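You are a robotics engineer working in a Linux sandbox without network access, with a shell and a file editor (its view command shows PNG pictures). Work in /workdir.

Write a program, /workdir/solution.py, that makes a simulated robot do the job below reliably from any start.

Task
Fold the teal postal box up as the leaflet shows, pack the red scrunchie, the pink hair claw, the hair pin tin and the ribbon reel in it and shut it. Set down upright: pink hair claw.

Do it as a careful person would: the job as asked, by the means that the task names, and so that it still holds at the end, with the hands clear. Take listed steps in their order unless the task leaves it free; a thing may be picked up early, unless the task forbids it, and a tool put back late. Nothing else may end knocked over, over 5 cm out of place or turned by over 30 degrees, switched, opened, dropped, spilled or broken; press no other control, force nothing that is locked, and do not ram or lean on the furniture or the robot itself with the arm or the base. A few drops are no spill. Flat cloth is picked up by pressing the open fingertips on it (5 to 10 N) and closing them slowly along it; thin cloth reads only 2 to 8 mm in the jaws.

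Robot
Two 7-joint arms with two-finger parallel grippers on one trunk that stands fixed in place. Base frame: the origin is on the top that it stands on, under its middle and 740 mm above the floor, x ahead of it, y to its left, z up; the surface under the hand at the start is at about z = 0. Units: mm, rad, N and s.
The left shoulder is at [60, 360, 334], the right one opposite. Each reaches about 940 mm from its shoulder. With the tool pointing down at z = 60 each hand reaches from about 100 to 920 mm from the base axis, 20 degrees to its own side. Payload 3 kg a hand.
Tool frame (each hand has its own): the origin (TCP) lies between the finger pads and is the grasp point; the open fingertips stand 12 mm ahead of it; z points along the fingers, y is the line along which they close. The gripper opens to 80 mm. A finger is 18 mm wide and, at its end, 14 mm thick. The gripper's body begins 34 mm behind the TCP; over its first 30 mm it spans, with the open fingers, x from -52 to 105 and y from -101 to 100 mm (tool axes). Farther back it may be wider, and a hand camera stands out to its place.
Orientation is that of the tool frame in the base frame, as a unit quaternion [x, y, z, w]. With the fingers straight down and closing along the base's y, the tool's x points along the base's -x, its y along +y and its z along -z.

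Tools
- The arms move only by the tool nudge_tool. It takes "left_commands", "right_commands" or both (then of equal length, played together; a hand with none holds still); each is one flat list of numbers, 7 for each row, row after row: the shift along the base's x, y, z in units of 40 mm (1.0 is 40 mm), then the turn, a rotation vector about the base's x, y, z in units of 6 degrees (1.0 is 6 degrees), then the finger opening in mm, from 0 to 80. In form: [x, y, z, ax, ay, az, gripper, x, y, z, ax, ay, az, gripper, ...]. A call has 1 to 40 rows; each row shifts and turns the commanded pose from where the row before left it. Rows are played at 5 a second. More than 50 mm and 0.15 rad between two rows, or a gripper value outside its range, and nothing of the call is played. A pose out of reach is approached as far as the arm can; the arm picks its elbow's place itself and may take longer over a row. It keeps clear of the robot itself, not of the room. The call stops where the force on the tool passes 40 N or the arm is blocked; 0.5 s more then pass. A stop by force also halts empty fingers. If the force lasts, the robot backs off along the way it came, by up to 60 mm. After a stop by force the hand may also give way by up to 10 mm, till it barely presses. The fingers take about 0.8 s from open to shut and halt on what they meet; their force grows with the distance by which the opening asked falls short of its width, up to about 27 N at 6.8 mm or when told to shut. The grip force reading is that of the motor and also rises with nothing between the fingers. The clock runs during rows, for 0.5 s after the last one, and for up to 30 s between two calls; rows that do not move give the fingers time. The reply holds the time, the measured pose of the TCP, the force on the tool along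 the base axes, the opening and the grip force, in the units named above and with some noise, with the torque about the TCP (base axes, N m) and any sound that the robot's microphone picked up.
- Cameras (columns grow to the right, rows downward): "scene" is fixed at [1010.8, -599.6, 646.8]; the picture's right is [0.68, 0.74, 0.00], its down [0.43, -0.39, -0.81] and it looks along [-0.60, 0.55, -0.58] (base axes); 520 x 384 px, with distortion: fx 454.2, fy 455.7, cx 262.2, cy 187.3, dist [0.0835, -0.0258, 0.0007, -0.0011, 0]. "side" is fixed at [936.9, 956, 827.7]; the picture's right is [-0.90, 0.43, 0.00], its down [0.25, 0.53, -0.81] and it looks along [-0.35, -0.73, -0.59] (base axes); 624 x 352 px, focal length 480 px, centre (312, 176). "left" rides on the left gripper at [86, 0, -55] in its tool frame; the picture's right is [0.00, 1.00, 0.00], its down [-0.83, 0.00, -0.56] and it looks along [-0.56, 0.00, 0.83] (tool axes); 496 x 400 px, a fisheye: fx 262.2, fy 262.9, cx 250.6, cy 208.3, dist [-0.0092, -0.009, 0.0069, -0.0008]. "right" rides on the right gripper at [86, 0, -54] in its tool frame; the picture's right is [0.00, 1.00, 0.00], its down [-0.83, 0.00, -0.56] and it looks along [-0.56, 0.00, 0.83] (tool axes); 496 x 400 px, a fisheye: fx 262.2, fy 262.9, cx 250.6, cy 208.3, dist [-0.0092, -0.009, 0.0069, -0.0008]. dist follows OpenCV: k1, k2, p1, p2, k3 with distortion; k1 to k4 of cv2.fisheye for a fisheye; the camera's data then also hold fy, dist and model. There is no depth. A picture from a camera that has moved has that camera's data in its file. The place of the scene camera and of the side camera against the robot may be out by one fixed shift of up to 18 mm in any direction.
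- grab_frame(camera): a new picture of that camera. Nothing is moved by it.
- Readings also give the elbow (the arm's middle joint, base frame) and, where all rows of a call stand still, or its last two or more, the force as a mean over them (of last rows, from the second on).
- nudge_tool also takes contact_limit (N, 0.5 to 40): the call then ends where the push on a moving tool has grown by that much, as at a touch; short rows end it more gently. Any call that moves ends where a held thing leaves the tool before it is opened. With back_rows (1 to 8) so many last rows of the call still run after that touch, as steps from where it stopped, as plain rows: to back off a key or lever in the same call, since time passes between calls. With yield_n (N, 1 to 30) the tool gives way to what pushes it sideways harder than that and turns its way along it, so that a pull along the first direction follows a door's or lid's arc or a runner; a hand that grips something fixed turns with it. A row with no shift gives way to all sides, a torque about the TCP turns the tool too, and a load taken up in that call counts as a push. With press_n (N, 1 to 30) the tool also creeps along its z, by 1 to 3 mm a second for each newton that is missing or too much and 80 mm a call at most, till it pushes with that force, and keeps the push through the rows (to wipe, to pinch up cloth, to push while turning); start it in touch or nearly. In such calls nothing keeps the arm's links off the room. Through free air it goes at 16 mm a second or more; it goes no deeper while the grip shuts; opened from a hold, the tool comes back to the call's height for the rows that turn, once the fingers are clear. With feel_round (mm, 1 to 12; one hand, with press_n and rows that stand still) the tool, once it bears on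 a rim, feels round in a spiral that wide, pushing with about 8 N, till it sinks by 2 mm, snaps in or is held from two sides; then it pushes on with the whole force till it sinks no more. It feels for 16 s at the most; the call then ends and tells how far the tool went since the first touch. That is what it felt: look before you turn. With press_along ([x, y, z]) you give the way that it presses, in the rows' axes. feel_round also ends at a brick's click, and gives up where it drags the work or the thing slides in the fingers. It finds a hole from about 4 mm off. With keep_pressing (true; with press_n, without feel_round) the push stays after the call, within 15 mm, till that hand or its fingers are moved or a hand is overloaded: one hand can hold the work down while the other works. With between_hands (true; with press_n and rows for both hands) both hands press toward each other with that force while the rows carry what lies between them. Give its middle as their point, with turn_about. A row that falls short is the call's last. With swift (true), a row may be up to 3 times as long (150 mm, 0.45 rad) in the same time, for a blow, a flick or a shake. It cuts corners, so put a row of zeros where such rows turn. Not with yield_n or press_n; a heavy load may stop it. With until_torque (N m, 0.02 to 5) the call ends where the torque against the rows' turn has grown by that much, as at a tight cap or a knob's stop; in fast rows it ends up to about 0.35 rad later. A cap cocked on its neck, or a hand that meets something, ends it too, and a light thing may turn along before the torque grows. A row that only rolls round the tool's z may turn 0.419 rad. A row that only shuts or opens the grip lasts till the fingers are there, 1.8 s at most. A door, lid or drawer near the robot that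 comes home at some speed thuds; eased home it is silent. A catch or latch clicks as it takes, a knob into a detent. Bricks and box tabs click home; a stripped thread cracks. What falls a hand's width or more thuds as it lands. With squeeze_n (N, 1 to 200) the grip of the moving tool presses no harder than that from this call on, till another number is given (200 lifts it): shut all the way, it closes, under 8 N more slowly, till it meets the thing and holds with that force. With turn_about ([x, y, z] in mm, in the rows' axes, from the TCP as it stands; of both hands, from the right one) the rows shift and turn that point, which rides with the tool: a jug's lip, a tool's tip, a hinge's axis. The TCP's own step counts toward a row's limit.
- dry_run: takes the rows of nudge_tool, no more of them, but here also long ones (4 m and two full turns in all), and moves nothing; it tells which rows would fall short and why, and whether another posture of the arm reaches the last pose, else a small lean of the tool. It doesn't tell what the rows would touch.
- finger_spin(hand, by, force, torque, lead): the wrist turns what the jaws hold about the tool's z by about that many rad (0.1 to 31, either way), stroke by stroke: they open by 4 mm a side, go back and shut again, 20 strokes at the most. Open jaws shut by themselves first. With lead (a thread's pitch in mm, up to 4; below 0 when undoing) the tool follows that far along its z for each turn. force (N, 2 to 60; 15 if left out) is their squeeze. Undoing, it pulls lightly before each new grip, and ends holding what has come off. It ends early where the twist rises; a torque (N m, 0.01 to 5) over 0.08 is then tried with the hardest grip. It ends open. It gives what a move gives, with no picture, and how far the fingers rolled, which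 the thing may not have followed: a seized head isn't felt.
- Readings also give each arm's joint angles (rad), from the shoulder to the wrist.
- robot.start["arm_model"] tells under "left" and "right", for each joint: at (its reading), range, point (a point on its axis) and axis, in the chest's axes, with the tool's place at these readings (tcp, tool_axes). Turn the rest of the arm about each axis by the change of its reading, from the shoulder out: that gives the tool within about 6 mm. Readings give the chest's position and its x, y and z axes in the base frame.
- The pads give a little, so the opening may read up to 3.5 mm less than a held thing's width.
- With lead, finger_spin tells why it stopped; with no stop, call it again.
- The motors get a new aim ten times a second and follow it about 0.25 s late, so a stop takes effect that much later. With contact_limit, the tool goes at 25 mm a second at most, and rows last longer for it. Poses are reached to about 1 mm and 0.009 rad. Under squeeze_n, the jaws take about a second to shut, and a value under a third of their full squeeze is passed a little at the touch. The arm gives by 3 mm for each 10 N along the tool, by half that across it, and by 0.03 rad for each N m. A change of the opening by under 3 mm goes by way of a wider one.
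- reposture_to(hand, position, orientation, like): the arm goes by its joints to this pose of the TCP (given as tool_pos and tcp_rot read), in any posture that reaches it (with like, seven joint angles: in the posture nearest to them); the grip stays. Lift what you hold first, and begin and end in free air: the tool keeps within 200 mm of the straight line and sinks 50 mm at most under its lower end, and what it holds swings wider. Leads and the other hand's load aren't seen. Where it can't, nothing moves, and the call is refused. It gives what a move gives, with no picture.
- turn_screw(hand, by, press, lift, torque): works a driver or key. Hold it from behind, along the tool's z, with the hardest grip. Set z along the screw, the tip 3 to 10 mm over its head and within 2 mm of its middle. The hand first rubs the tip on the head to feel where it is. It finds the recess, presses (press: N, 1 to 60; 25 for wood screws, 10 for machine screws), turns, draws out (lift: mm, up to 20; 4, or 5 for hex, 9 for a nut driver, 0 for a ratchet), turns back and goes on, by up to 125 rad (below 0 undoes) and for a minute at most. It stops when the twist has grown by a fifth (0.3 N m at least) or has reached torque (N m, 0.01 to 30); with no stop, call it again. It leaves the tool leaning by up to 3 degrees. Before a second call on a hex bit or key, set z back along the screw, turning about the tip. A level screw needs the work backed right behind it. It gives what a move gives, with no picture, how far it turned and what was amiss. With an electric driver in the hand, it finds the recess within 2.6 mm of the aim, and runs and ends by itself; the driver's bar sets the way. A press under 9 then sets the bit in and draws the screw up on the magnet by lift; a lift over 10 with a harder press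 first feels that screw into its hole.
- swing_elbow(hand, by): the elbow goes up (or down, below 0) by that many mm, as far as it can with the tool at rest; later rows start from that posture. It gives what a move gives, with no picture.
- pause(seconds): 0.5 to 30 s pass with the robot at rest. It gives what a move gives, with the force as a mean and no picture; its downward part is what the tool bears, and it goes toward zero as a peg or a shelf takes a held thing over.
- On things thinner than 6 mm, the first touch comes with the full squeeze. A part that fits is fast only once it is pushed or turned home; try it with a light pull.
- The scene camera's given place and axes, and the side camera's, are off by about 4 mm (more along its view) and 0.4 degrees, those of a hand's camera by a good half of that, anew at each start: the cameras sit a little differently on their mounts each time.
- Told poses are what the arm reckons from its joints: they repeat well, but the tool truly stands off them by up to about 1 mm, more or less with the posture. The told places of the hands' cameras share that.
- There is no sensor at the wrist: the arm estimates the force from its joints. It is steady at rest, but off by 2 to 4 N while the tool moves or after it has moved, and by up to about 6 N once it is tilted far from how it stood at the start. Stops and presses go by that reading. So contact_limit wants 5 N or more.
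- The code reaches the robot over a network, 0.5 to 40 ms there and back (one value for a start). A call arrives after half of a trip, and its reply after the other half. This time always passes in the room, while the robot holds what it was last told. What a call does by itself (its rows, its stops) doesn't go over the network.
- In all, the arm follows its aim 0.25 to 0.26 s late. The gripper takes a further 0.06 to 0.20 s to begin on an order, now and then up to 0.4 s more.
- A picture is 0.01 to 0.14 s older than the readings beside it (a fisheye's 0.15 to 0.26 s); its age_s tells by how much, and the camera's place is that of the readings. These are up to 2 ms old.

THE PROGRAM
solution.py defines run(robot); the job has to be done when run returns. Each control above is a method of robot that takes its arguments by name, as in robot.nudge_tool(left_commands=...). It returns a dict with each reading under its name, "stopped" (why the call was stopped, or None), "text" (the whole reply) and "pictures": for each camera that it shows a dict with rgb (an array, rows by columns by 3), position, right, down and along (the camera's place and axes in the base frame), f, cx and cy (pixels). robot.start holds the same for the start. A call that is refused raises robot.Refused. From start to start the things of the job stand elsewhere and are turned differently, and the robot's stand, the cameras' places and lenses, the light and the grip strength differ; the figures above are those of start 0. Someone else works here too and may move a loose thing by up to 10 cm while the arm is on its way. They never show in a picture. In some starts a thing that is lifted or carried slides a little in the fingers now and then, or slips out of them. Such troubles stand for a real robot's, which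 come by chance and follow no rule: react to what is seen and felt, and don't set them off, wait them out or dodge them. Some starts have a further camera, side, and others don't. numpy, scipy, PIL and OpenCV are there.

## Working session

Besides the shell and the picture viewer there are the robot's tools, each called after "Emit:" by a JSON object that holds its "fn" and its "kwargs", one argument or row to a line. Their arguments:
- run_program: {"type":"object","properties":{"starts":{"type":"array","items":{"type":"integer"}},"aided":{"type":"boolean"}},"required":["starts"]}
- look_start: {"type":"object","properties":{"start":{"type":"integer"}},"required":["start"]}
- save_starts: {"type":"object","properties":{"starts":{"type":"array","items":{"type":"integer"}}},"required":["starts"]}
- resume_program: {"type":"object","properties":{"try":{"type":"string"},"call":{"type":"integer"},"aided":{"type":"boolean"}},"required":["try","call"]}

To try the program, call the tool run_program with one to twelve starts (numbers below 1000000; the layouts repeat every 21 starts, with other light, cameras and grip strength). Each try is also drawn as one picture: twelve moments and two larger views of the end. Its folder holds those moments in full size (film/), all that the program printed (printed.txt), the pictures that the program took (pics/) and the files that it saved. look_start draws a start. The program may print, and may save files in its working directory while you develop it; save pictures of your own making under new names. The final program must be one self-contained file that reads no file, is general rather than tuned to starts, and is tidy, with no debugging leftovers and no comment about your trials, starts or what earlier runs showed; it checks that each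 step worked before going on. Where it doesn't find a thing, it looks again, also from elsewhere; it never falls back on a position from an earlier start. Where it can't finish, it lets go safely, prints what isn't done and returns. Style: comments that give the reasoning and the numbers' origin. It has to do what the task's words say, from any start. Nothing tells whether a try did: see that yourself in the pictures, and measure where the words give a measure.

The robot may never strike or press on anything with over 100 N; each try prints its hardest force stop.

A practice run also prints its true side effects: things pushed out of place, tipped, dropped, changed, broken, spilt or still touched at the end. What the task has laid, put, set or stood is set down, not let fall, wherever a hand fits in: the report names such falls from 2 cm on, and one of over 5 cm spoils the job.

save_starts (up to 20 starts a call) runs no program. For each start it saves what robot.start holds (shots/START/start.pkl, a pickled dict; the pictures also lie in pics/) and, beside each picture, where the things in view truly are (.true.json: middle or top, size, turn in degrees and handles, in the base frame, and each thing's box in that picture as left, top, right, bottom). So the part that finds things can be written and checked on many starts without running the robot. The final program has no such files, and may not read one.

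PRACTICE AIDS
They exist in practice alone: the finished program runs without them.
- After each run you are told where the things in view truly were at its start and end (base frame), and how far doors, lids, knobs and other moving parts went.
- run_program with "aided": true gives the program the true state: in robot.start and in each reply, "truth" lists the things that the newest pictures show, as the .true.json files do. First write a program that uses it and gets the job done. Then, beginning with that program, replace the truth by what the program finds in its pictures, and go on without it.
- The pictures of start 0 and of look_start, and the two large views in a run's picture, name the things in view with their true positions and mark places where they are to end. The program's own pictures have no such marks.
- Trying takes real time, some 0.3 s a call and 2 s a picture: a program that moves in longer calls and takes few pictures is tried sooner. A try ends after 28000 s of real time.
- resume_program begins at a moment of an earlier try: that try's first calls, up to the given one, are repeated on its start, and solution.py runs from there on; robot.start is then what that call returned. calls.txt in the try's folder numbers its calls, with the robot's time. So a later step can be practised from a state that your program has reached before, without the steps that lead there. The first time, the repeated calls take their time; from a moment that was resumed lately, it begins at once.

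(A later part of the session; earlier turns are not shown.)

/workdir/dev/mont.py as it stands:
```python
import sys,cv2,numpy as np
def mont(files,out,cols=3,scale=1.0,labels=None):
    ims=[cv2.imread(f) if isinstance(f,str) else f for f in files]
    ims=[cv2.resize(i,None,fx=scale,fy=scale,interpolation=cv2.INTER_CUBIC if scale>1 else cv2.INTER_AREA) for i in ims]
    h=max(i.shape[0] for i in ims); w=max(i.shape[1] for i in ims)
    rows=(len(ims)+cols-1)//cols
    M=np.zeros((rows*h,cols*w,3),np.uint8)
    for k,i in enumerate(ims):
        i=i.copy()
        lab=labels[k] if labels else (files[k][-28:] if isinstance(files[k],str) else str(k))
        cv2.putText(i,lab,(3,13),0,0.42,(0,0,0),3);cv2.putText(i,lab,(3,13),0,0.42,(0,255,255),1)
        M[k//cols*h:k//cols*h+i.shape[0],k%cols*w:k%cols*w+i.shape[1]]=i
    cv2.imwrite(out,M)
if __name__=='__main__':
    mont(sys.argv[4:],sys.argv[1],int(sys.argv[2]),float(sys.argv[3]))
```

View /workdir/tmp/a.png

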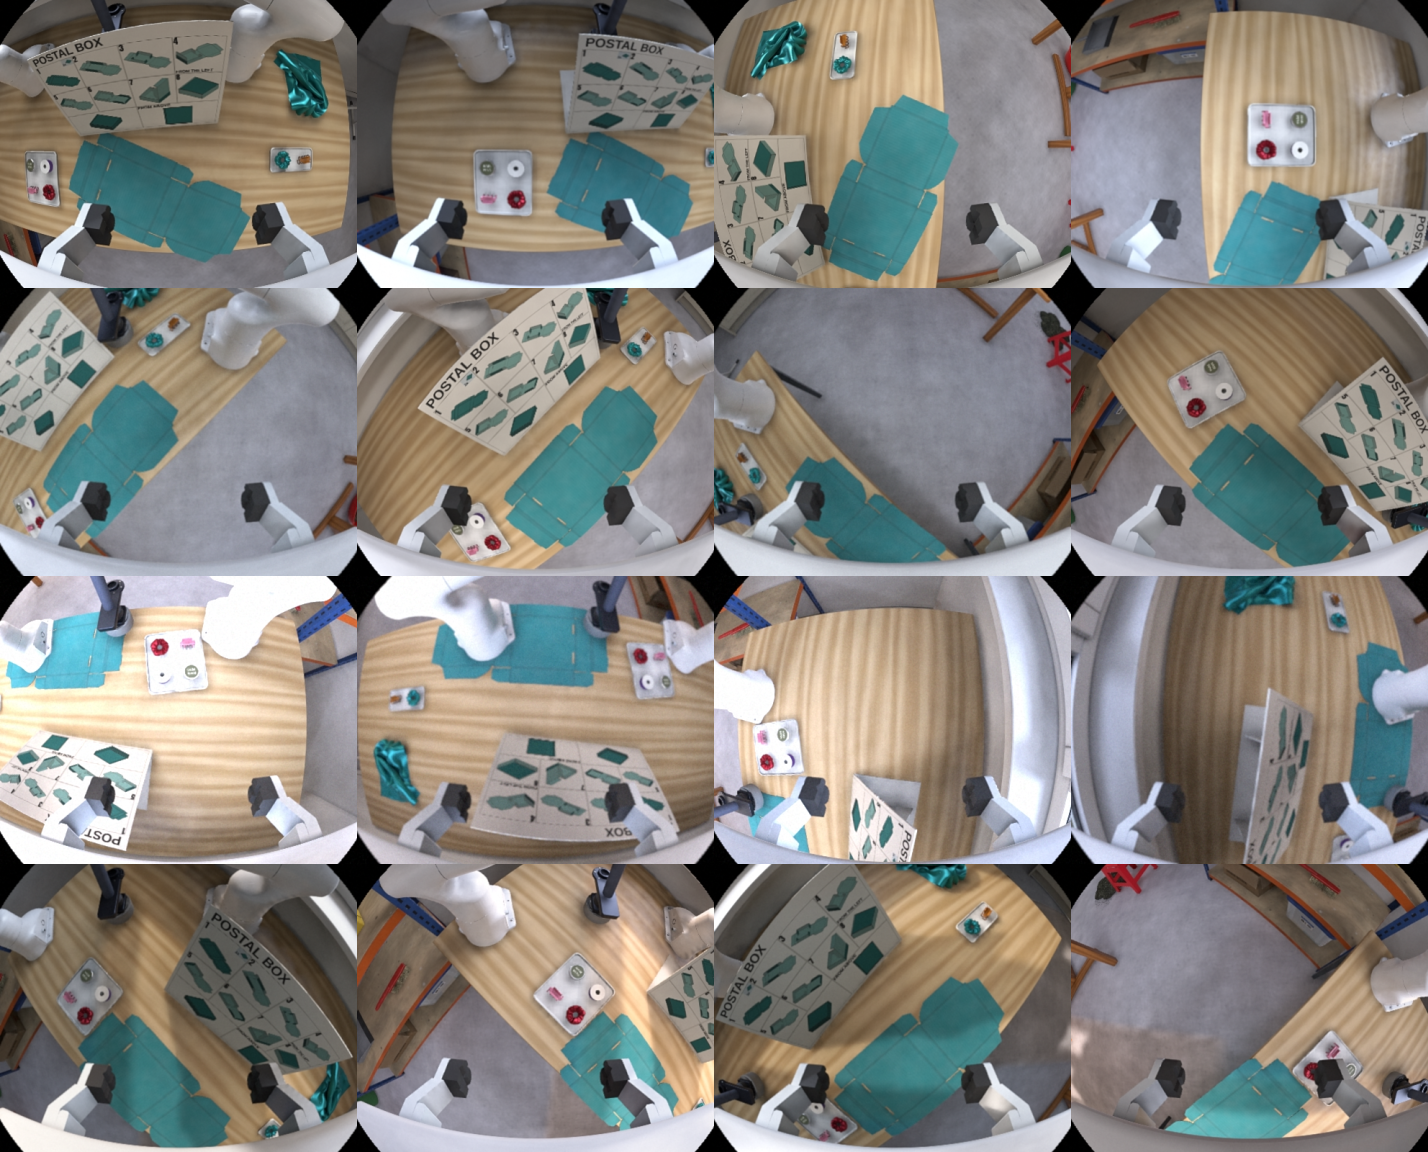

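```bash
cd /workdir && ls && cat src/00_core.py && cat dev/mk dev/head.py dev/shim.py
```

```text
__pycache__
dev
log.txt
pics
runs
shots
solution.py
src
start0
tmp
import cv2
import numpy as np
from scipy import ndimage
from scipy.optimize import least_squares
from scipy.spatial.transform import Rotation

HANDS = ("left", "right")
UP = np.array([0.0, 0.0, 1.0])
FINGERS_DOWN = np.diag([-1.0, 1.0, -1.0])
TIP_AHEAD, FINGER_WIDTH, FINGER_THICK, MAX_OPENING = 12.0, 18.0, 14.0, 80.0


class Unfinished(Exception):
    """A step did not work and cannot be mended."""


def unit(v):
    v = np.asarray(v, float)
    return v / np.linalg.norm(v)


def turn(axis, degrees):
    return Rotation.from_rotvec(unit(axis) * np.radians(degrees)).as_matrix()


def sin(degrees):
    return np.sin(np.radians(degrees))


def cos(degrees):
    return np.cos(np.radians(degrees))


def bearing(v):
    return float(np.degrees(np.arctan2(v[1], v[0])))


def wrap(degrees, period=360.0):
    return (degrees + period / 2) % period - period / 2


class Pose:
    """A hand's aim: TCP, spin about the vertical, lean and finger opening.

    Spin 0 has the camera toward the robot. It is never wrapped, so blending two poses turns the wrist the way
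    that its last joint allows. The lean is a level vector, in degrees, toward where the wrist tips.
    """

    def __init__(self, tcp, spin, lean=(0, 0), opening=0.0):
        self.tcp = np.array(tcp, float)
        self.spin = float(spin)
        self.lean = np.array(lean[:2], float)
        self.opening = float(opening)
        tip = Rotation.from_rotvec(np.radians([-self.lean[1], self.lean[0], 0]))
        self.axes = tip.as_matrix() @ turn(UP, self.spin) @ FINGERS_DOWN

    @staticmethod
    def from_axes(tcp, axes, near_spin, opening):
        back = -axes[:, 2]
        level = np.hypot(back[0], back[1])
        lean = back[:2] / max(level, 1e-9) * np.degrees(np.arctan2(level, back[2]))
        rest = Pose(tcp, 0, lean).axes.T @ axes
        return Pose(tcp, near_spin + wrap(-bearing(rest[:, 0]) - near_spin), lean, opening)

    def but(self, shift=(0, 0, 0), z=None, opening=None):
        tcp = self.tcp + shift
        tcp[2] = tcp[2] if z is None else z
        return Pose(tcp, self.spin, self.lean, self.opening if opening is None else opening)

    def blend(self, other, t):
        return Pose(self.tcp + t * (other.tcp - self.tcp), self.spin + t * (other.spin - self.spin),
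                    self.lean + t * (other.lean - self.lean), other.opening)

    def tip_corners(self):
        side = self.opening / 2 + FINGER_THICK
        corners = [(x * FINGER_WIDTH / 2, y * side, TIP_AHEAD) for x in (-1, 1) for y in (-1, 1)]
        return self.tcp + np.array(corners) @ self.axes.T

    def tips_at(self, z):
        """The same pose with the lowest corner of the fingertips at this height."""
        return self.but(UP * (z - self.tip_corners()[:, 2].min()))


class Arms:
    """Plays poses as rows of nudge_tool and keeps the commanded poses, on which the rows build."""

    def __init__(self, robot):
        self.robot = robot
        self.reading = robot.start
        self.clicks = 0
        self.aim = {}
        for hand in HANDS:
            self.aim[hand] = Pose((0, 0, 0), 0, opening=np.clip(self.reading[hand + "_grip_width"], 0, MAX_OPENING))
            self.aim[hand] = self.measured(hand)

    def measured(self, hand):
        axes = Rotation.from_quat(self.reading[hand + "_tcp_rot"]).as_matrix()
        # The three joints that stand about upright tell on which of its turns the wrist is; the arms are mirrored.
        joints = np.degrees(self.reading[hand + "_joint angles"]) * (1 if hand == "right" else -1)
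        return Pose.from_axes(self.reading[hand + "_tool_pos"], axes, joints[0] + joints[2] - joints[6],
                              self.aim[hand].opening)

    def force(self, hand):
        return np.array(self.reading[hand + "_force"])

    def width(self, hand):
        return self.reading[hand + "_grip_width"]

    def play(self, paths, step=35.0, settle=0, free=False, **options):
        """Moves each hand through its poses (lists of equal length). Returns whether it got to the end."""
        rows = {hand: [self.aim[hand]] for hand in paths}
        for goals in zip(*paths.values()):
            legs = [(rows[hand][-1], goal) for hand, goal in zip(paths, goals)]
            # 8 degrees a row stay under the 0.15 rad that a row may turn.
            count = max(max(np.linalg.norm(b.tcp - a.tcp) / step,
                            np.hypot(b.spin - a.spin, np.linalg.norm(b.lean - a.lean)) / 7.0, 1) for a, b in legs)
            count = int(np.ceil(count - 1e-6))
            for hand, (a, b) in zip(paths, legs):
                rows[hand] += [a.blend(b, (i + 1) / count) for i in range(count)]
        for poses in rows.values():
            poses += poses[-1:] * settle
        for first in range(0, len(poses) - 1, 40):
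            commands = {}
            for hand in paths:
                part = rows[hand][first:first + 41]
                commands[hand + "_commands"] = [
                    float(x) for a, b in zip(part, part[1:])
                    for x in (*(b.tcp - a.tcp) / 40,
                              *Rotation.from_matrix(b.axes @ a.axes.T).as_rotvec(degrees=True) / 6, b.opening)]
            self.reading = self.robot.nudge_tool(**commands, **options)
            self.clicks += (self.reading.get("heard") or "").count("click")
            # A row that falls short ends the call too, but only the text tells of it.
            stopped = self.reading["stopped"] or "out of reach" in self.reading["text"]
            for hand in paths:
                self.aim[hand] = rows[hand][first:first + 41][-1]
                if stopped or free or "press_n" in options:
                    self.aim[hand] = self.measured(hand)
            if stopped:
                return False
        return True

    def move(self, hand, *poses, **options):
        return self.play({hand: poses}, **options)

    def press(self, hand, force, along=-UP, rows=5, **options):
        return self.move(hand, self.aim[hand], settle=rows - 1, press_n=force,
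                         press_along=[float(x) for x in along], **options)
cd /workdir; cat src/00_core.py dev/fold1.py dev/shim.py dev/head.py - > solution.py; python3 -m py_compile solution.py

def _loc(self): self.box=true_frame(self.robot.T)
Job.locate=_loc
def run(robot):
    job=Job(Spy(robot)); job.locate(); a=job.arms; box=job.box; F,K=box.front,box.back

import builtins, pickle, time
np.set_printoptions(precision=1, suppress=True, linewidth=200)
NAMES=['left side','right side','left front ear','right front ear','left back ear','right back ear','front wall','wall top','inner wall','back wall','lid','left lid wing','right lid wing','lid flap']
SHORT=['LS','RS','LFE','RFE','LBE','RBE','FW','WT','IW','BW','LID','LW','RW','FL']
def log(*a):
    with open('log.txt','a') as f: builtins.print(*a,file=f)
class Spy:
    def __init__(s,r):
        s.r=r; s.T={}; s.start=r.start; s.Refused=r.Refused; s.n=0; s.last={}; s.hist=[]; s.strict=True; s.bad=0; s.fake=type(r).__name__=='Fake'; s.take(r.start)
    def take(s,d):
        for t in d.get('truth') or []: s.T[t['name'].replace('teal postal box ','')]=t
        N={t['name'].replace('teal postal box ','') for t in d.get('truth') or []}
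        if 'lid' in N and 'back wall' not in N and 'teal postal box' in s.T:
            p=true_frame(s.T).local(s.T['lid']['pivot']); s.T['back wall']=dict(now=np.degrees(np.arctan2(p[2]-2*s.T['teal postal box']['centre'][2]+2,p[1]-96.6)),pivot=[0,0,0])
        if d.get('stopped'): log('  STOP',s.n,d['stopped'].replace('(the readings are from after the stop)','').replace('; the commanded pose is now the measured one',''))
        for l in d.get('text','').split('\n'):
            if s.n and l.strip() and not l.startswith(('t:','left_','right_','chest','stopped in','played all','taken','stops so far','left joints','right joints')) and 'pics/' not in l: log('  TXT',s.n,l[:260])
        if 'left_tool_pos' in d and not s.fake:
            s.hist.append((s.n,{k:v for k,v in d.items() if k not in('pictures','truth')})); pickle.dump(s.hist,open('hist.pkl','wb'))
        return d
    def __getattr__(s,k):
        f=getattr(s.r,k)
        def g(*a,**kw):
            s.n+=1; d=s.take(f(*a,**kw))
            if 'limit' in str(d.get('stopped')) and 'contact_limit' not in kw and s.strict: raise SystemExit
            s.bad+=('out of reach' in d.get('text','') or bool(d.get('stopped')))
            if s.strict and (s.bad>4 or s.T.get('teal postal box',{}).get('tilt',0)>6): log('ABORT'); raise SystemExit
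            return d
        return g
def true_frame(T):
    B=T['teal postal box']; c=np.array(B['centre']); y=np.radians(B['yaw'])
    P=[(0,0,*c[:2])]+[(u,v,*T[n]['pivot'][:2]) for n,u,v in(('left side',-91.6,0),('right side',91.6,0),('front wall',0,-96.5),('back wall',0,96.6)) if n in T and np.hypot(*(np.array(T[n]['pivot'])-c-turn(UP,B['yaw'])@[u,v,0])[:2])<2.5]
    P=np.array(P); a=P[:,0]+1j*P[:,1]; w=P[:,2]+1j*P[:,3]
    r=np.sum((w-w.mean())*np.conj(a-a.mean()))+3300*np.exp(1j*y); r/=abs(r); o=w.mean()-r*a.mean()
    return BoxFrame((o.real,o.imag),(-r.imag,r.real))
def note(job,tag='',full=False):
    s=job.robot
    if s.fake: s.r.mark(tag); return
    d=job.arms.reading; txt=''; fr=getattr(job,'box',None)
    if 'teal postal box' in s.T:
        fr=true_frame(s.T); A={k:s.T[n]['now'] for k,n in zip(SHORT,NAMES) if n in s.T}
        txt="box %.0f %.0f %.1f"%(*fr.origin[:2],bearing(fr.u))+(' TILT%d'%s.T['teal postal box']['tilt'] if s.T['teal postal box']['tilt'] else '')+' '+' '.join('%s%.0f'%(k,v) for k,v in A.items() if full or abs(v-s.last.get(k,0))>0.9)
        for k,v in A.items():
            if abs(v-s.last.get(k,0))>0.9: s.last[k]=v
    if fr is not None:
        for k,h in(('F',fr.front),('K',fr.back)):
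            txt+=' |%s %.0f %.0f %.1f f %.0f %.0f %.0f g%.0f'%(k,*fr.local(job.arms.measured(h).tip_corners().mean(0)),*job.arms.force(h)@fr.axes,job.arms.width(h))
    log('#%d t%.0f'%(s.n,d['t']),tag,txt)
def snap(job,*cams):
    for c in cams:
        d=job.robot.grab_frame(camera=c)
        if not job.robot.fake: pickle.dump((d['pictures'][c],dict(job.robot.T)),open('s%03d_%s.pkl'%(job.robot.n,c),'wb'))
def tab(job,tag=''):
    if job.robot.fake: return
    T=job.robot.T; f,w,i=[T[n]['now'] for n in('front wall','wall top','inner wall')]; d=lambda a:np.array([-cos(a),sin(a)])
    p=np.array([-96.5,1.5])+49*d(f)+6.8*d(f+w)+50.2*d(f+w+i); h=job.box.front; fr=true_frame(T)
    log('#%d'%job.robot.n,tag,'FW%.1f WT%.1f IW%.1f tab %.1f %.1f'%(f,w,i,*p),'|F %.1f %.1f %.1f f %.0f %.0f %.0f g%.1f %.0fN'%(*fr.local(job.arms.measured(h).tip_corners().mean(0)),*job.arms.force(h)@fr.axes,job.arms.width(h),job.arms.reading[h+'_grasp_force']))
```

```bash
cd /workdir && cat dev/fold1.py
```

```text
class BoxFrame:
    def __init__(self, centre, to_lid):
        self.origin = np.array([centre[0], centre[1], 0.0])
        self.v = unit([to_lid[0], to_lid[1], 0])
        self.mirror = 1 if self.v[1] > 0 else -1
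        self.u = self.mirror * np.cross(self.v, UP)
        self.axes = np.column_stack([self.u, self.v, UP])
        self.front, self.back = ("right", "left")[::self.mirror]
    def way(self, d): return np.asarray(d, float) @ self.axes.T
    def place(self, p): return self.origin + self.way(p)
    def local(self, p): return (np.asarray(p, float) - self.origin) @ self.axes
    def pose(self, point, spin=0, lean=(0, 0), opening=0, lead=None):
        """point: the middle of the fingertips with z their lowest corner; with lead, the corner leading that way"""
        pose = Pose((0, 0, 0), bearing(self.u) + self.mirror * spin, self.way([*lean, 0]), opening)
        corners = pose.tip_corners()
        if lead is None:
            at = np.r_[corners.mean(0)[:2], corners[:, 2].min()]
        else:
            reach = corners @ self.way(lead)
            at = corners[reach > reach.max() - 0.5].mean(0)
        return pose.but(self.place(point) - at)

class Job:
    def __init__(self, robot):
        self.robot = robot; self.arms = Arms(robot)
    def hover(self, height=85, **goals):
        a = self.arms
        high = lambda p: p.tips_at(max(height, p.tip_corners()[:,2].min()))
        if not a.play({h: [high(a.aim[h]), high(g)] for h, g in goals.items()}, free=True, settle=1):
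            for h, g in goals.items(): a.move(h, high(g), free=True, settle=1)
    def hold(self, hand, pose, force=18, brace=(0,0,0)):
        a = self.arms
        a.move(hand, pose.tips_at(15), pose.tips_at(5.5))
        a.press(hand, 7, rows=4); a.move(hand, a.aim[hand], a.aim[hand], a.aim[hand], a.aim[hand].but(self.box.way(brace)), step=2, press_n=force, press_along=[0,0,-1])
    def lift_edge(self, hand, hinge, out, length, spin, final=45, push=17):
        a, box = self.arms, self.box
        out = np.array(out, float); hinge = np.array(hinge, float)
        start = box.pose(hinge + out * (length + 4), spin, lead=-out)
        ray = lambda t: box.way(out * cos(t) + UP * sin(t))
        a.move(hand, start.tips_at(25), start.tips_at(3), free=True)
        a.move(hand, start.tips_at(-1.2), step=0.6, settle=1)
        table = a.measured(hand).tip_corners()[:, 2].min(); note(self,'table')
        for attempt in range(4):
            a.move(hand, *[start.tips_at(table + z) for z in ((6, 3.5, 2, 1.2, 0.7) if attempt else (2, 2, 1.2, 0.7))], step=12); idle = a.force(hand)
            a.press(hand, 9, -ray(0), rows=4)
            a.press(hand, push, -ray(0), rows=4); note(self,'edge %.1f'%table)
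            first = a.aim[hand]
            a.move(hand, *[first.but(length * (ray(t) - ray(0))) for t in np.linspace(0, final, 8)[1:]], settle=1, press_n=push, press_along=list(-ray(15)))
            held = (a.force(hand) - idle) @ ray(0) > 3; note(self,'lift' if held else 'SLIP')
            a.move(hand, start.tips_at(30), step=15, free=True)
            if held and (attempt or length < 45): return
    def arc(self, hinge, out, length, angles, spin, lean=(0,0), bite=10, gap=0):
        out = np.array(out, float); poses = []
        for t in angles:
            along, normal = out * cos(t) + UP * sin(t), out * sin(t) - UP * cos(t)
            shaft = -self.box.pose((0,0,0),spin,lean).axes[:,2] @ self.box.axes
            shaft = unit(out*(shaft@out)+UP*shaft[2])
            p = np.array(hinge) + along * length + normal * 1.5 - bite * (shaft if shaft@normal < 0 else along) + out * gap
            poses.append(self.box.pose(p, spin, lean, lead=-out-0.3*UP))
        return poses
    def raise_side(self, side):
        a, box = self.arms, self.box
        hand, holder = (box.front, box.back)[::side]
        spin = 180 * side
        hold = box.pose((-80, 0, 0), -90, (0, 25), 80) if side > 0 else box.pose((64, -30, 0), 180, (0, 0), 80)
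        v = -15 if side > 0 else 10
        self.hover(**{hand: box.pose((155 * side, v, 0), spin), holder: hold})
        self.hold(holder, hold, 20, (-4 * (side < 0), 0, 0)); note(self,'held')
        out = np.array([side, 0, 0.]); lead = -out - 0.3 * UP
        self.lift_edge(hand, (91.6 * side, v, 1.5), out, 49.7, spin)
        hinge = np.array([91.6 * side, -80 * side, 1.5]); lean = (0, -10 * side)
        spin = 160 * side
        a.move(hand, box.pose(hinge + out * 55 + UP * 20, spin, lean, lead=lead), free=True)
        a.move(hand, box.pose(hinge + out * 54 + UP * 7, spin, lean, lead=lead), *self.arc(hinge, out, 49.7, np.linspace(20, 140, 17), spin, lean), step=12)
        a.press(hand, 12, box.way(-out * 0.6 - UP * 0.8)); self.robot.pause(seconds=10); note(self,'bent')
        back = self.arc(hinge, out, 49.7, [120, 100, 80, 68], spin, lean)
        a.move(hand, *back, back[-1].tips_at(70), step=20, free=True); note(self,'free')
        self.locate()
    def sides(self):
        box = self.box; F, K = box.front, box.back
        self.raise_side(1)
        self.hover(**{F: box.pose((100, -100, 0), 180)})
        self.hover(**{K: box.pose((-130, 100, 0), -180)})
        self.raise_side(-1)
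    def ear(self, hand, side, end, final=148):
        a, box = self.arms, self.box
        hinge = np.array([94 * side, 93.3 * end, 25])
        def at(t, opening):
            along = np.array([-side * sin(t), end * cos(t), 0])
            return box.pose(hinge + along * 47, -end * side * (90 - t), (side * np.interp(t, (90, 150), (0, 6)), 0), opening=opening)
        astride = at(18, 70).but(box.way([18 * side, 0, 0]))
        self.hover(**{hand: astride}, height=68)
        a.move(hand, astride, astride.but(opening=26), at(18, 26), at(18, 0), step=20)
        a.move(hand, *[at(t, 0) for t in np.linspace(18, final, 20)[1:]], settle=5)
        if end > 0: self.robot.pause(seconds=10); note(self,'bent')
        a.move(hand, *[at(t, 0) for t in np.linspace(final, 85, 10)[1:]], at(85, 30), at(85, 30).tips_at(68), free=True); note(self,'free')
        self.locate()
    def ears(self):
        box = self.box; F, K = box.front, box.back
        hold = box.pose((0, 190, 0), -90, (0, 0), 80)
        self.hover(**{K: hold}); self.hover(**{F: box.pose((93, -139, 0), 72)})
        self.hold(K, hold, 16)
        for side in (1, -1): self.ear(F, side, -1)
        box=self.box
        hold = box.pose((0, -175, 0), 90, (0, 0), 80)
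        self.hover(**{F: hold}); self.hover(**{K: box.pose((93, 139, 0), -72)})
        self.hold(F, hold, 16)
        for side in (1, -1): self.ear(K, side, 1, 160)
    def jaw(self, v, z, lean, opening):
        box = self.box; pose = box.pose((0, 0, 0), 180, (0, -lean), opening)
        inner = pose.tip_corners().mean(0) + box.way([0, cos(lean), sin(lean)]) * opening / 2
        return pose.but(box.place((51, v, z)) - inner)
    def front(self):
        a, box = self.arms, self.box; F, K = box.front, box.back
        self.hover(**{F: box.pose((51, -220, 0), 180)})
        hold = box.pose((-8, 72, 0), 0, (0, 0), 80); self.hover(**{K: hold}); self.hold(K, hold, 20, (-2, -2, 0))
        self.lift_edge(F, (51, -149, 1.5), (0, -1, 0), 53.5, 180, 50, 15); self.locate()
        sweep = [(-221, 1.5, 0, 0), (-211.5, 3, 0, 0), (-206.5, 14, 0, 0), (-198.5, 32, 0, 0), (-180, 50, 0, 0), (-160, 60, 0, 0), (-135, 66, 0, 20), (-122, 67, 5, 35), (-110, 68, 10, 50), (-88, 67, 20, 60)]
        a.move(F, *[self.jaw(*p) for p in sweep], step=12); note(self,'sweep')
        self.roll()
    def roll(self):
        a, box = self.arms, self.box; F, K = box.front, box.back
        a.move(F, *[self.jaw(*p) for p in [(-70, 68, 25, 52), (-52, 68, 28, 56), (-55, 65, 27, 54)]], step=6); note(self,'up')
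        self.square()
        a.move(F, *[self.jaw(*p) for p in [(-54.5, 58, 22, 50), (-56, 46, 15, 46.5), (-58, 35, 5, 42.5), (-63, 24, 0, 37)]], step=5, settle=1); note(self,'roll')
        a.move(K, a.aim[K].but(UP * 8, opening=70), a.aim[K].but(opening=70).tips_at(66), step=8, free=True)
        hold = box.pose((0, 75, 0), -90, opening=70)
        self.hover(**{K: hold}, height=60); self.hold(K, hold, 15); note(self,'held')
        a.move(F, *[self.jaw(*p) for p in [(-71, 16, 0, 29), (-79, 14, 0, 21)]], step=4, settle=1); note(self,'roll')
        self.seat()
    def seat(self):
        a, box = self.arms, self.box; F, K = box.front, box.back
        a.move(F, self.jaw(-93.2, 12, 0, 0).but(box.v * (a.width(F) - 9.5) / 2), settle=3); tab(self,'shut')
        for k in range(6):
            v = -93.2 + (a.width(F) - 9.5) / 2
            if a.width(F) < 10.5: break
            for t in (7, -2):
                a.move(F, self.jaw(v, 12, t / 2, 0), self.jaw(v, 12, t, 0)); tab(self,'nod')
        a.move(F, self.jaw(v, 12, 0, 0))
        a.move(F, a.measured(F), settle=1, squeeze_n=9); tab(self,'light')
        a.press(F, 20); a.press(F, 30); tab(self,'30')
        for k in range(9):
            p = a.aim[F]; done = a.clicks >= 2
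            rock = lambda t: Pose(p.tcp - box.u * 34 * sin(t), p.spin, p.lean + box.u[:2] * t, 0)
            a.move(F, *[rock(4 * sin(t)) for t in range(30, 361, 30)], settle=1, press_n=30, press_along=[0,0,-1]); tab(self,'rock')
            if done: break
        if not a.clicks: raise SystemExit
        a.move(F, a.aim[F].but(UP * 8), a.aim[F].but(UP * 14, opening=16), a.aim[F].but(UP * 24, opening=16), squeeze_n=200, free=True, settle=1); tab(self,'up'); self.locate(); box = self.box
        self.hover(**{K: a.aim[K].but(box.v * 100)}, height=62)
        a.move(F, a.aim[F].but(opening=0), settle=2)
        a.move(F, a.aim[F].but(-box.v * 80), step=15); note(self,'dragged')
        a.move(F, a.aim[F].but(opening=30), a.aim[F].but(opening=30).tips_at(75), free=True); note(self,'open'); self.locate()
    def square(self):
        a, box = self.arms, self.box; F, K = box.front, box.back
        ears = box.pose((0, 92.5, 56), -90, opening=80)
        self.hover(**{K: ears}, height=66)
        a.move(K, ears, ears.tips_at(53), step=10, settle=1)
        a.press(K, 12)
        on = a.aim[K]
        a.move(K, *[on.but(-UP * 1.3 * i, opening=80 - 4 * i) for i in range(1, 5)], settle=1); note(self,'in')
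        a.press(K, 14); note(self,'square')
    def fold_up(self, hand, hinge, out, length, spin, lean, final, dwell=10):
        a, box = self.arms, self.box
        hinge = np.array(hinge, float); out = np.array(out, float); lead = -out - 0.3 * UP
        ray = lambda t: box.way(out * cos(t) + UP * sin(t))
        start = box.pose(hinge + out * (length + 6), spin, lean, lead=lead)
        a.move(hand, start.tips_at(25), start.tips_at(3), step=15, free=True, settle=1)
        a.press(hand, 10, -ray(0), rows=7); note(self,'touch')
        first = a.aim[hand]
        a.move(hand, *[first.but(length * (ray(t) - ray(20))) for t in np.linspace(20, 70, 8)[1:]], settle=1, press_n=10, press_along=list(-ray(10))); note(self,'raised')
        path = self.arc(hinge, out, length, np.linspace(90, final, 10), spin, lean)
        a.move(hand, *path, step=12, settle=2)
        if dwell: self.robot.pause(seconds=dwell)
        note(self,'bent')
        back = self.arc(hinge, out, length, np.linspace(final, 0.5 * final, 5)[1:], spin, lean)
        a.move(hand, *back, back[-1].tips_at(70), step=20, free=True); note(self,'free')
        self.locate()
    def wings(self, sides=(-1,1)):
        a, box = self.arms, self.box; F, K = box.front, box.back
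        for side in sides:
            box = self.box
            hand, holder = (K, F)[::side]
            spin = -180 if side > 0 else 0
            hold = self.holder(-40, 222, 0, 22) if side > 0 else self.holder(58, 250, -180, 22)
            goals = {hand: box.pose((140 * side, 235, 0), spin), holder: hold}
            self.hover(**{K: goals[K]}); self.hover(**{F: goals[F].but(-box.v * 100 * (side < 0))}, height=65); self.hover(**{F: goals[F]}, height=65)
            self.hold(holder, hold, 20, (-3 * (side < 0), 0, 0)); note(self,'held')
            self.lift_edge(hand, (87.2 * side, 235 - 7 * side, 1.5), (side, 0, 0), 41.3, spin)
            self.fold_up(hand, (87.2 * side, 247 + 41 * side, 1.5), (side, 0, 0), 41.3, spin, (12 * side, 10 * (side > 0)), 165)
        self.hover(**{F: hold.but(-box.v * 150)}, height=65)
    def flap(self):
        a, box = self.arms, self.box; F, K = box.front, box.back
        hold = box.pose((10, 222, 0), 90, (0, -10), 80)
        self.hover(**{K: box.pose((-10, 380, 0), -90)}); self.hover(**{F: hold.but(-box.v * 100)}); self.hover(**{F: hold})
        self.hold(F, hold, 20); note(self,'held')
        self.lift_edge(K, (-10, 328.6, 1.5), (0, 1, 0), 41, -90)
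        self.fold_up(K, (-40, 328.6, 1.5), (0, 1, 0), 41, -90, (0, 20), 165)
    def holder(self, u, v, spin, tilt):
        return self.box.pose((u, v, 0), spin, (-tilt * cos(spin), -tilt * sin(spin)), 80)
    def grip_front(self, u=0):
        a, box = self.arms, self.box; F = box.front
        grip = box.pose((u, -93.1, 28), 180, opening=40)
        self.hover(**{F: grip}, height=70)
        a.move(F, grip, grip.but(opening=0), settle=1, step=15)
    def back(self):
        a, box = self.arms, self.box; F, K = box.front, box.back
        self.grip_front(-30); note(self,'front')
        hinge = np.array([0, 96.6, 1.5])
        def on_flap(t, opening):
            tips = turn((1, 0, 0), t) @ [20, 229.5 + min(t / 10, 1), 18]
            pose = box.pose((0, 0, 0), -180, (0, -8 - 0.65 * t), opening)
            return pose.but(box.place(hinge + tips) - pose.tip_corners().mean(0))
        self.hover(**{K: on_flap(0, 40)}, height=60)
        a.move(K, on_flap(0, 40), on_flap(0, 0), step=15, settle=1); note(self,'pinched')
        for t in (20, 40, 55, 68):
            a.move(K, on_flap(t - 10, 0), on_flap(t - 5, 0), on_flap(t, 0), step=15); note(self,'lift')
        self.robot.pause(seconds=8)
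        a.move(K, *[on_flap(t, 0) for t in range(63, 22, -5)], on_flap(23, 50), on_flap(23, 50).but(-on_flap(23, 50).axes[:, 2] * 50), step=25, free=True); note(self,'free')
        path = lambda ts: [p.but(opening=60) for p in self.arc(hinge, (0, 1, 0), 228, ts, -90, (0, 30), bite=20)]
        start = path([12])[0].but(box.v * 25).tips_at(25)
        self.hover(**{K: start.but(box.v * 20)}, height=150)
        a.move(K, start)
        for t in range(30, 111, 20):
            a.move(K, *path([t - 15, t - 10, t - 5, t]), step=25); note(self,'push %d' % t)
        snap(self, 'scene')
    def on_lid(self, wall, lid, r=158, opening=60):
        box = self.box
        ray = lambda t: np.array([0, cos(t), sin(t)])
        p = np.array([0, 96.6, 1.5]) + 49.2 * ray(wall) + r * ray(lid) + 1.5 * ray(lid - 90)
        pose = box.pose((0, 0, 0), -90, (0, np.interp(lid, (120, 180), (30, -10))), opening)
        corners = pose.tip_corners(); reach = corners @ -box.v
        return pose.but(box.place(p) - corners[reach > reach.max() - 0.5].mean(0))
    def behind_lid(self, angles):
        return [p.but(opening=60) for p in self.arc((0, 96.6, 1.5), (0, 1, 0), 228, angles, -90, (0, 30), bite=20)]
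    def let_lid_go(self):
        a, box = self.arms, self.box; F, K = box.front, box.back
        self.robot.pause(seconds=8)
        a.move(K, *self.behind_lid(range(105, 39, -5)), step=25); note(self,'lid free')
        a.move(F, a.aim[F].but(opening=30), a.aim[F].but(opening=30).tips_at(80), step=15, free=True); note(self,'F left')
    def shut(self):
        self.locate()
        a, box = self.arms, self.box; F, K = box.front, box.back
        stop = box.pose((0, -92, 57), 90, (0, -35), 60, lead=(0, 1, 0))
        self.hover(**{F: stop}); a.move(F, stop.but(UP * 4), step=15); a.move(F, stop.but(-UP * 3), step=1.5); note(self,'stop')
        a.move(K, *self.behind_lid(range(45, 111, 5)), step=25); note(self,'upright')
        a.move(K, *[self.on_lid(90, t) for t in (125, 135, 145, 155, 162, 166)], step=12); note(self,'close')
        tuck = box.pose((0, -81, 67), 90, (0, -35), 60, lead=(0, 1, 0))
        a.move(F, tuck.but(-box.v * 14), tuck, step=3); note(self,'tuck')
        a.move(K, self.on_lid(90, 170.5), step=2); note(self,'in')
        a.move(F, tuck.but(-box.v * 40), step=10); note(self,'F off')
        for t in (174, 177, 179):
            a.move(K, self.on_lid(90, t), step=3); note(self,'close %d' % t)
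            if a.force(K)[2] > 12: break
        a.press(K, 12); note(self,'pressed'); snap(self,'scene')
        self.robot.pause(seconds=10)
        a.move(K, a.aim[K].but(UP * 20), step=5); note(self,'up')
        a.move(K, a.aim[K].but(UP * 150 + box.v * 50), step=15); note(self,'up'); snap(self,'scene'); note(self,'end',True)
```

```bash
cd /workdir && ls dev src tmp | head -120 && cat dev/base.py dev/pk.py dev/tr.py dev/show.py && ls runs | tail -8 && ls runs/065_start0
```

```text
dev:
base.py
cl.py
e1.py
fold1.py
geo.py
h.py
head.py
kin.py
log
m1.py
m2.py
mk
mont.py
ov.py
pair.py
pk.py
preview.py
shim.py
show.py
tab.py
tr.py

src:
00_core.py

tmp:
a.png
b.png
cl.py
ov.py
t.py
t2.py
import numpy as np, cv2, time, pickle, json
from scipy.spatial.transform import Rotation as Rot
np.set_printoptions(precision=1, suppress=True, linewidth=200)
HANDS=('left','right')
def unit(v):
    v=np.asarray(v,float); return v/np.linalg.norm(v)
def frame(z,y=None,x=None):
    z=unit(z)
    if y is not None:
        y=np.asarray(y,float); y=unit(y-z*(y@z)); x=np.cross(y,z)
    else:
        x=np.asarray(x,float); x=unit(x-z*(x@z)); y=np.cross(z,x)
    return np.column_stack([x,y,z])
def rot(axis,deg): return Rot.from_rotvec(unit(axis)*np.radians(deg)).as_matrix()
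DOWN=frame([0,0,-1],[0,1,0])
class Bot:
    def __init__(s,robot):
        s.r=robot; s.T={}; s.grip={h:robot.start[h+'_grip_width'] for h in HANDS}; s.take(robot.start)
    def take(s,d):
        s.d=d
        tr=d.get('truth')
        if tr:
            for t in (tr['things'] if isinstance(tr,dict) and 'things' in tr else tr): s.T[t['name'].replace('teal postal box ','')]=t
        return d
    def pose(s,h): return np.array(s.d[h+'_tool_pos'],float),Rot.from_quat(s.d[h+'_tcp_rot']).as_matrix()
    def go(s,step=35,ang=7,**kw):
        opt={k:v for k,v in kw.items() if k not in HANDS}
        tg={h:kw[h] for h in HANDS if h in kw}
        n=1; D={}
        for h,(p,R,g) in tg.items():
            p0,R0=s.pose(h); dp=np.asarray(p,float)-p0; dr=np.degrees(Rot.from_matrix(R@R0.T).as_rotvec())
            n=max(n,int(np.ceil(np.linalg.norm(dp)/step)),int(np.ceil(np.linalg.norm(dr)/ang))); D[h]=(dp,dr,g)
        k=0
        while k<n:
            m=min(40,n-k); k+=m
            d=s.take(s.r.nudge_tool(**{h+'_commands':[*(dp/n/40),*(dr/n/6),g]*m for h,(dp,dr,g) in D.items()},**opt))
            if d['stopped']: print('STOP',d['stopped']); break
        return d
    def pic(s,c,name=None):
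        d=s.r.grab_frame(camera=c)
        if 'left_tool_pos' in d: s.take(d)
        p=d['pictures'][c]
        if name: pickle.dump(p,open(name+'.pkl','wb'))
        return p
def project(pic,P):
    P=np.asarray(P,float)-pic['position']
    x,y,z=P@pic['right'],P@pic['down'],P@pic['along']
    k=pic.get('dist'); model=pic.get('model')
    if model=='fisheye':
        r=np.hypot(x,y)+1e-9; th=np.arctan2(r,z); t2=th*th
        s=th*(1+t2*(k[0]+t2*(k[1]+t2*(k[2]+t2*k[3]))))/r; u,v=x*s,y*s
        bad=th>1.5
    else:
        bad=z<1; z=np.maximum(z,1); u,v=x/z,y/z
        if k is not None:
            r2=u*u+v*v; bad=bad|(r2>1.5); s=1+r2*(k[0]+r2*(k[1]+r2*k[4]))
            u,v=u*s+2*k[2]*u*v+k[3]*(r2+2*u*u),v*s+k[2]*(r2+2*v*v)+2*k[3]*u*v
    U=np.stack([pic['cx']+pic['f']*u,pic['cy']+pic.get('fy',pic['f'])*v],-1)
    return np.where(bad[...,None],-1e4,U)
NAMES=['left side','right side','left front ear','right front ear','left back ear','right back ear','front wall','wall top','inner wall','back wall','lid','left lid wing','right lid wing','lid flap']
SHORT=['LS','RS','LFE','RFE','LBE','RBE','FW','WT','IW','BW','LID','LW','RW','FL']
def show(b,tag=''):
    B=b.T['teal postal box']; d=b.d
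    print(tag,'t%.0f'%d['t'],'box',B['centre'],B['yaw'],B['tilt'],' '.join('%s%.0f'%(s,b.T[n]['now']) for s,n in zip(SHORT,NAMES) if n in b.T and abs(b.T[n]['now'])>0.5),'| L',np.array(d['left_tool_pos']),np.array(d['left_force']),'R',np.array(d['right_tool_pos']),np.array(d['right_force']),[ (k,d[k]) for k in d if 'sound' in k or 'heard' in k])
def boxframe(b):
    B=b.T['teal postal box']; c=np.array(B['centre']); c[2]=0
    return c,rot([0,0,1],B['yaw'])
class Bot(Bot):
    def __init__(s,robot):
        super().__init__(robot); s.cmd={}
        for h in HANDS: s.sync(h)
    def sync(s,h): s.cmd[h]=s.pose(h)
    def path(s,wps,step=35,ang=7,hold=0,**opt):
        """wps: list of dict(hand->(p,R,g)) optional 'step'"""
        hands=[h for h in HANDS if any(h in w for w in wps)]
        cur={h:(*s.cmd[h],s.grip[h]) for h in hands}; rows=[]
        for w in wps:
            n=w.get('n',1); D={}
            for h in hands:
                p0,R0,g0=cur[h]; p,R,g=w.get(h,cur[h])
                p=p0 if p is None else np.asarray(p,float); R=R0 if R is None else R; g=g0 if g is None else g
                dp=p-p0; dr=Rot.from_matrix(R@R0.T).as_rotvec(); D[h]=(p0,R0,g0,dp,dr,g); cur[h]=(p,R,g)
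                n=max(n,int(np.ceil(np.linalg.norm(dp)/w.get('step',step)-1e-6)),int(np.ceil(np.degrees(np.linalg.norm(dr))/w.get('ang',ang)-1e-6)))
            for i in range(1,n+1):
                rows.append({h:([*(dp/n/40),*(np.degrees(dr)/n/6),float(np.clip(g,0,80))],(p0+dp*i/n,Rot.from_rotvec(dr*i/n).as_matrix()@R0)) for h,(p0,R0,g0,dp,dr,g) in D.items()})
        rows+=[{h:([0]*6+[rows[-1][h][0][6]],rows[-1][h][1]) for h in hands}]*hold
        for k in range(0,len(rows),40):
            part=rows[k:k+40]
            d=s.take(s.r.nudge_tool(**{h+'_commands':[float(x) for r in part for x in r[h][0]] for h in hands},**opt))
            for h in hands: s.cmd[h]=part[-1][h][1]; s.grip[h]=part[-1][h][0][6]
            if d['stopped'] or 'press_n' in opt:
                for h in hands: s.sync(h)
            if d['stopped']: print('STOP',d['stopped']); break
        return d
    def go(s,**kw):
        return s.path([{h:kw.pop(h) for h in HANDS if h in kw}],**kw)
    def press(s,h,n,along=(0,0,-1),rows=6,keep=False):
        return s.path([{h:(None,None,None),'n':rows}],press_n=n,press_along=[float(a) for a in along],**({'keep_pressing':True} if keep else {}))
import builtins
def print(*a):
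    with open('log.txt','a') as f: builtins.print(*a,file=f)
def look(cam,tg,xdir,g=80):
    cam=np.array(cam,float); a=unit(np.array(tg)-cam); xx=unit(np.array(xdir)-a*(a@xdir))
    z=0.8263*a+0.5632*xx; x=-0.5632*a+0.8263*xx
    R=frame(z,x=x); return (cam-R@[86,0,-55],R,g)
import pickle,sys,cv2,numpy as np
sys.path.insert(0,'/workdir/dev')
from mont import mont
def L(f): return pickle.load(open(f,'rb'))
def bgr(p): return np.ascontiguousarray(p['rgb'][...,::-1])
import json,glob,sys
def truth(s):
    T={}
    for f in glob.glob(f'/workdir/shots/{s}/pics/*.true.json'):
        for t in json.load(open(f))['things']: t.pop('box',None); T[t['name']]=t
    return T
if __name__=='__main__':
    for t in truth(sys.argv[1]).values(): print(json.dumps(t).replace('.0,',',').replace('"',''))
import sys,glob; sys.path.insert(0,'/workdir/dev')
from pk import *; import cv2,numpy as np
# show.py [run] scale cols pattern... (pkl snaps or film frames)
a=sys.argv[1:]; run=sorted(glob.glob('/workdir/runs/%s*'%('' if a[0]=='-' else a[0])))[-1]; sc=float(a[1]); cols=int(a[2]); ims=[]
for p in a[3:]:
    crop=None
    if ':' in p: p,c=p.split(':'); crop=[int(x) for x in c.split(',')]
    for f in sorted(glob.glob(f'{run}/{p}')):
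        im=np.ascontiguousarray(L(f)[0]['rgb'][:,:,::-1]) if f.endswith('pkl') else cv2.imread(f)
        if crop: im=im[crop[1]:crop[3],crop[0]:crop[2]]
        im=cv2.resize(im,None,fx=sc,fy=sc,interpolation=cv2.INTER_CUBIC if sc>1 else cv2.INTER_AREA); cv2.putText(im,f.split('/')[-1][:-4],(3,12),0,0.45,(0,255,255),1); ims.append(im)
h=max(i.shape[0] for i in ims); w=max(i.shape[1] for i in ims); out=np.zeros((h*-(-len(ims)//cols),w*min(cols,len(ims)),3),np.uint8)
for k,i in enumerate(ims): out[k//cols*h:k//cols*h+i.shape[0],k%cols*w:k%cols*w+i.shape[1]]=i
cv2.imwrite('/workdir/tmp/a.png',out); print(out.shape)
061_start4
062_start4
063_start4
064_start4
065_start0
065_start19
065_start2
065_start8
calls.txt
film
film.png
hist.pkl
log.txt
pics
printed.txt
s003_left.pkl
s004_right.pkl
s006_left.pkl
s007_right.pkl
solution.py
```

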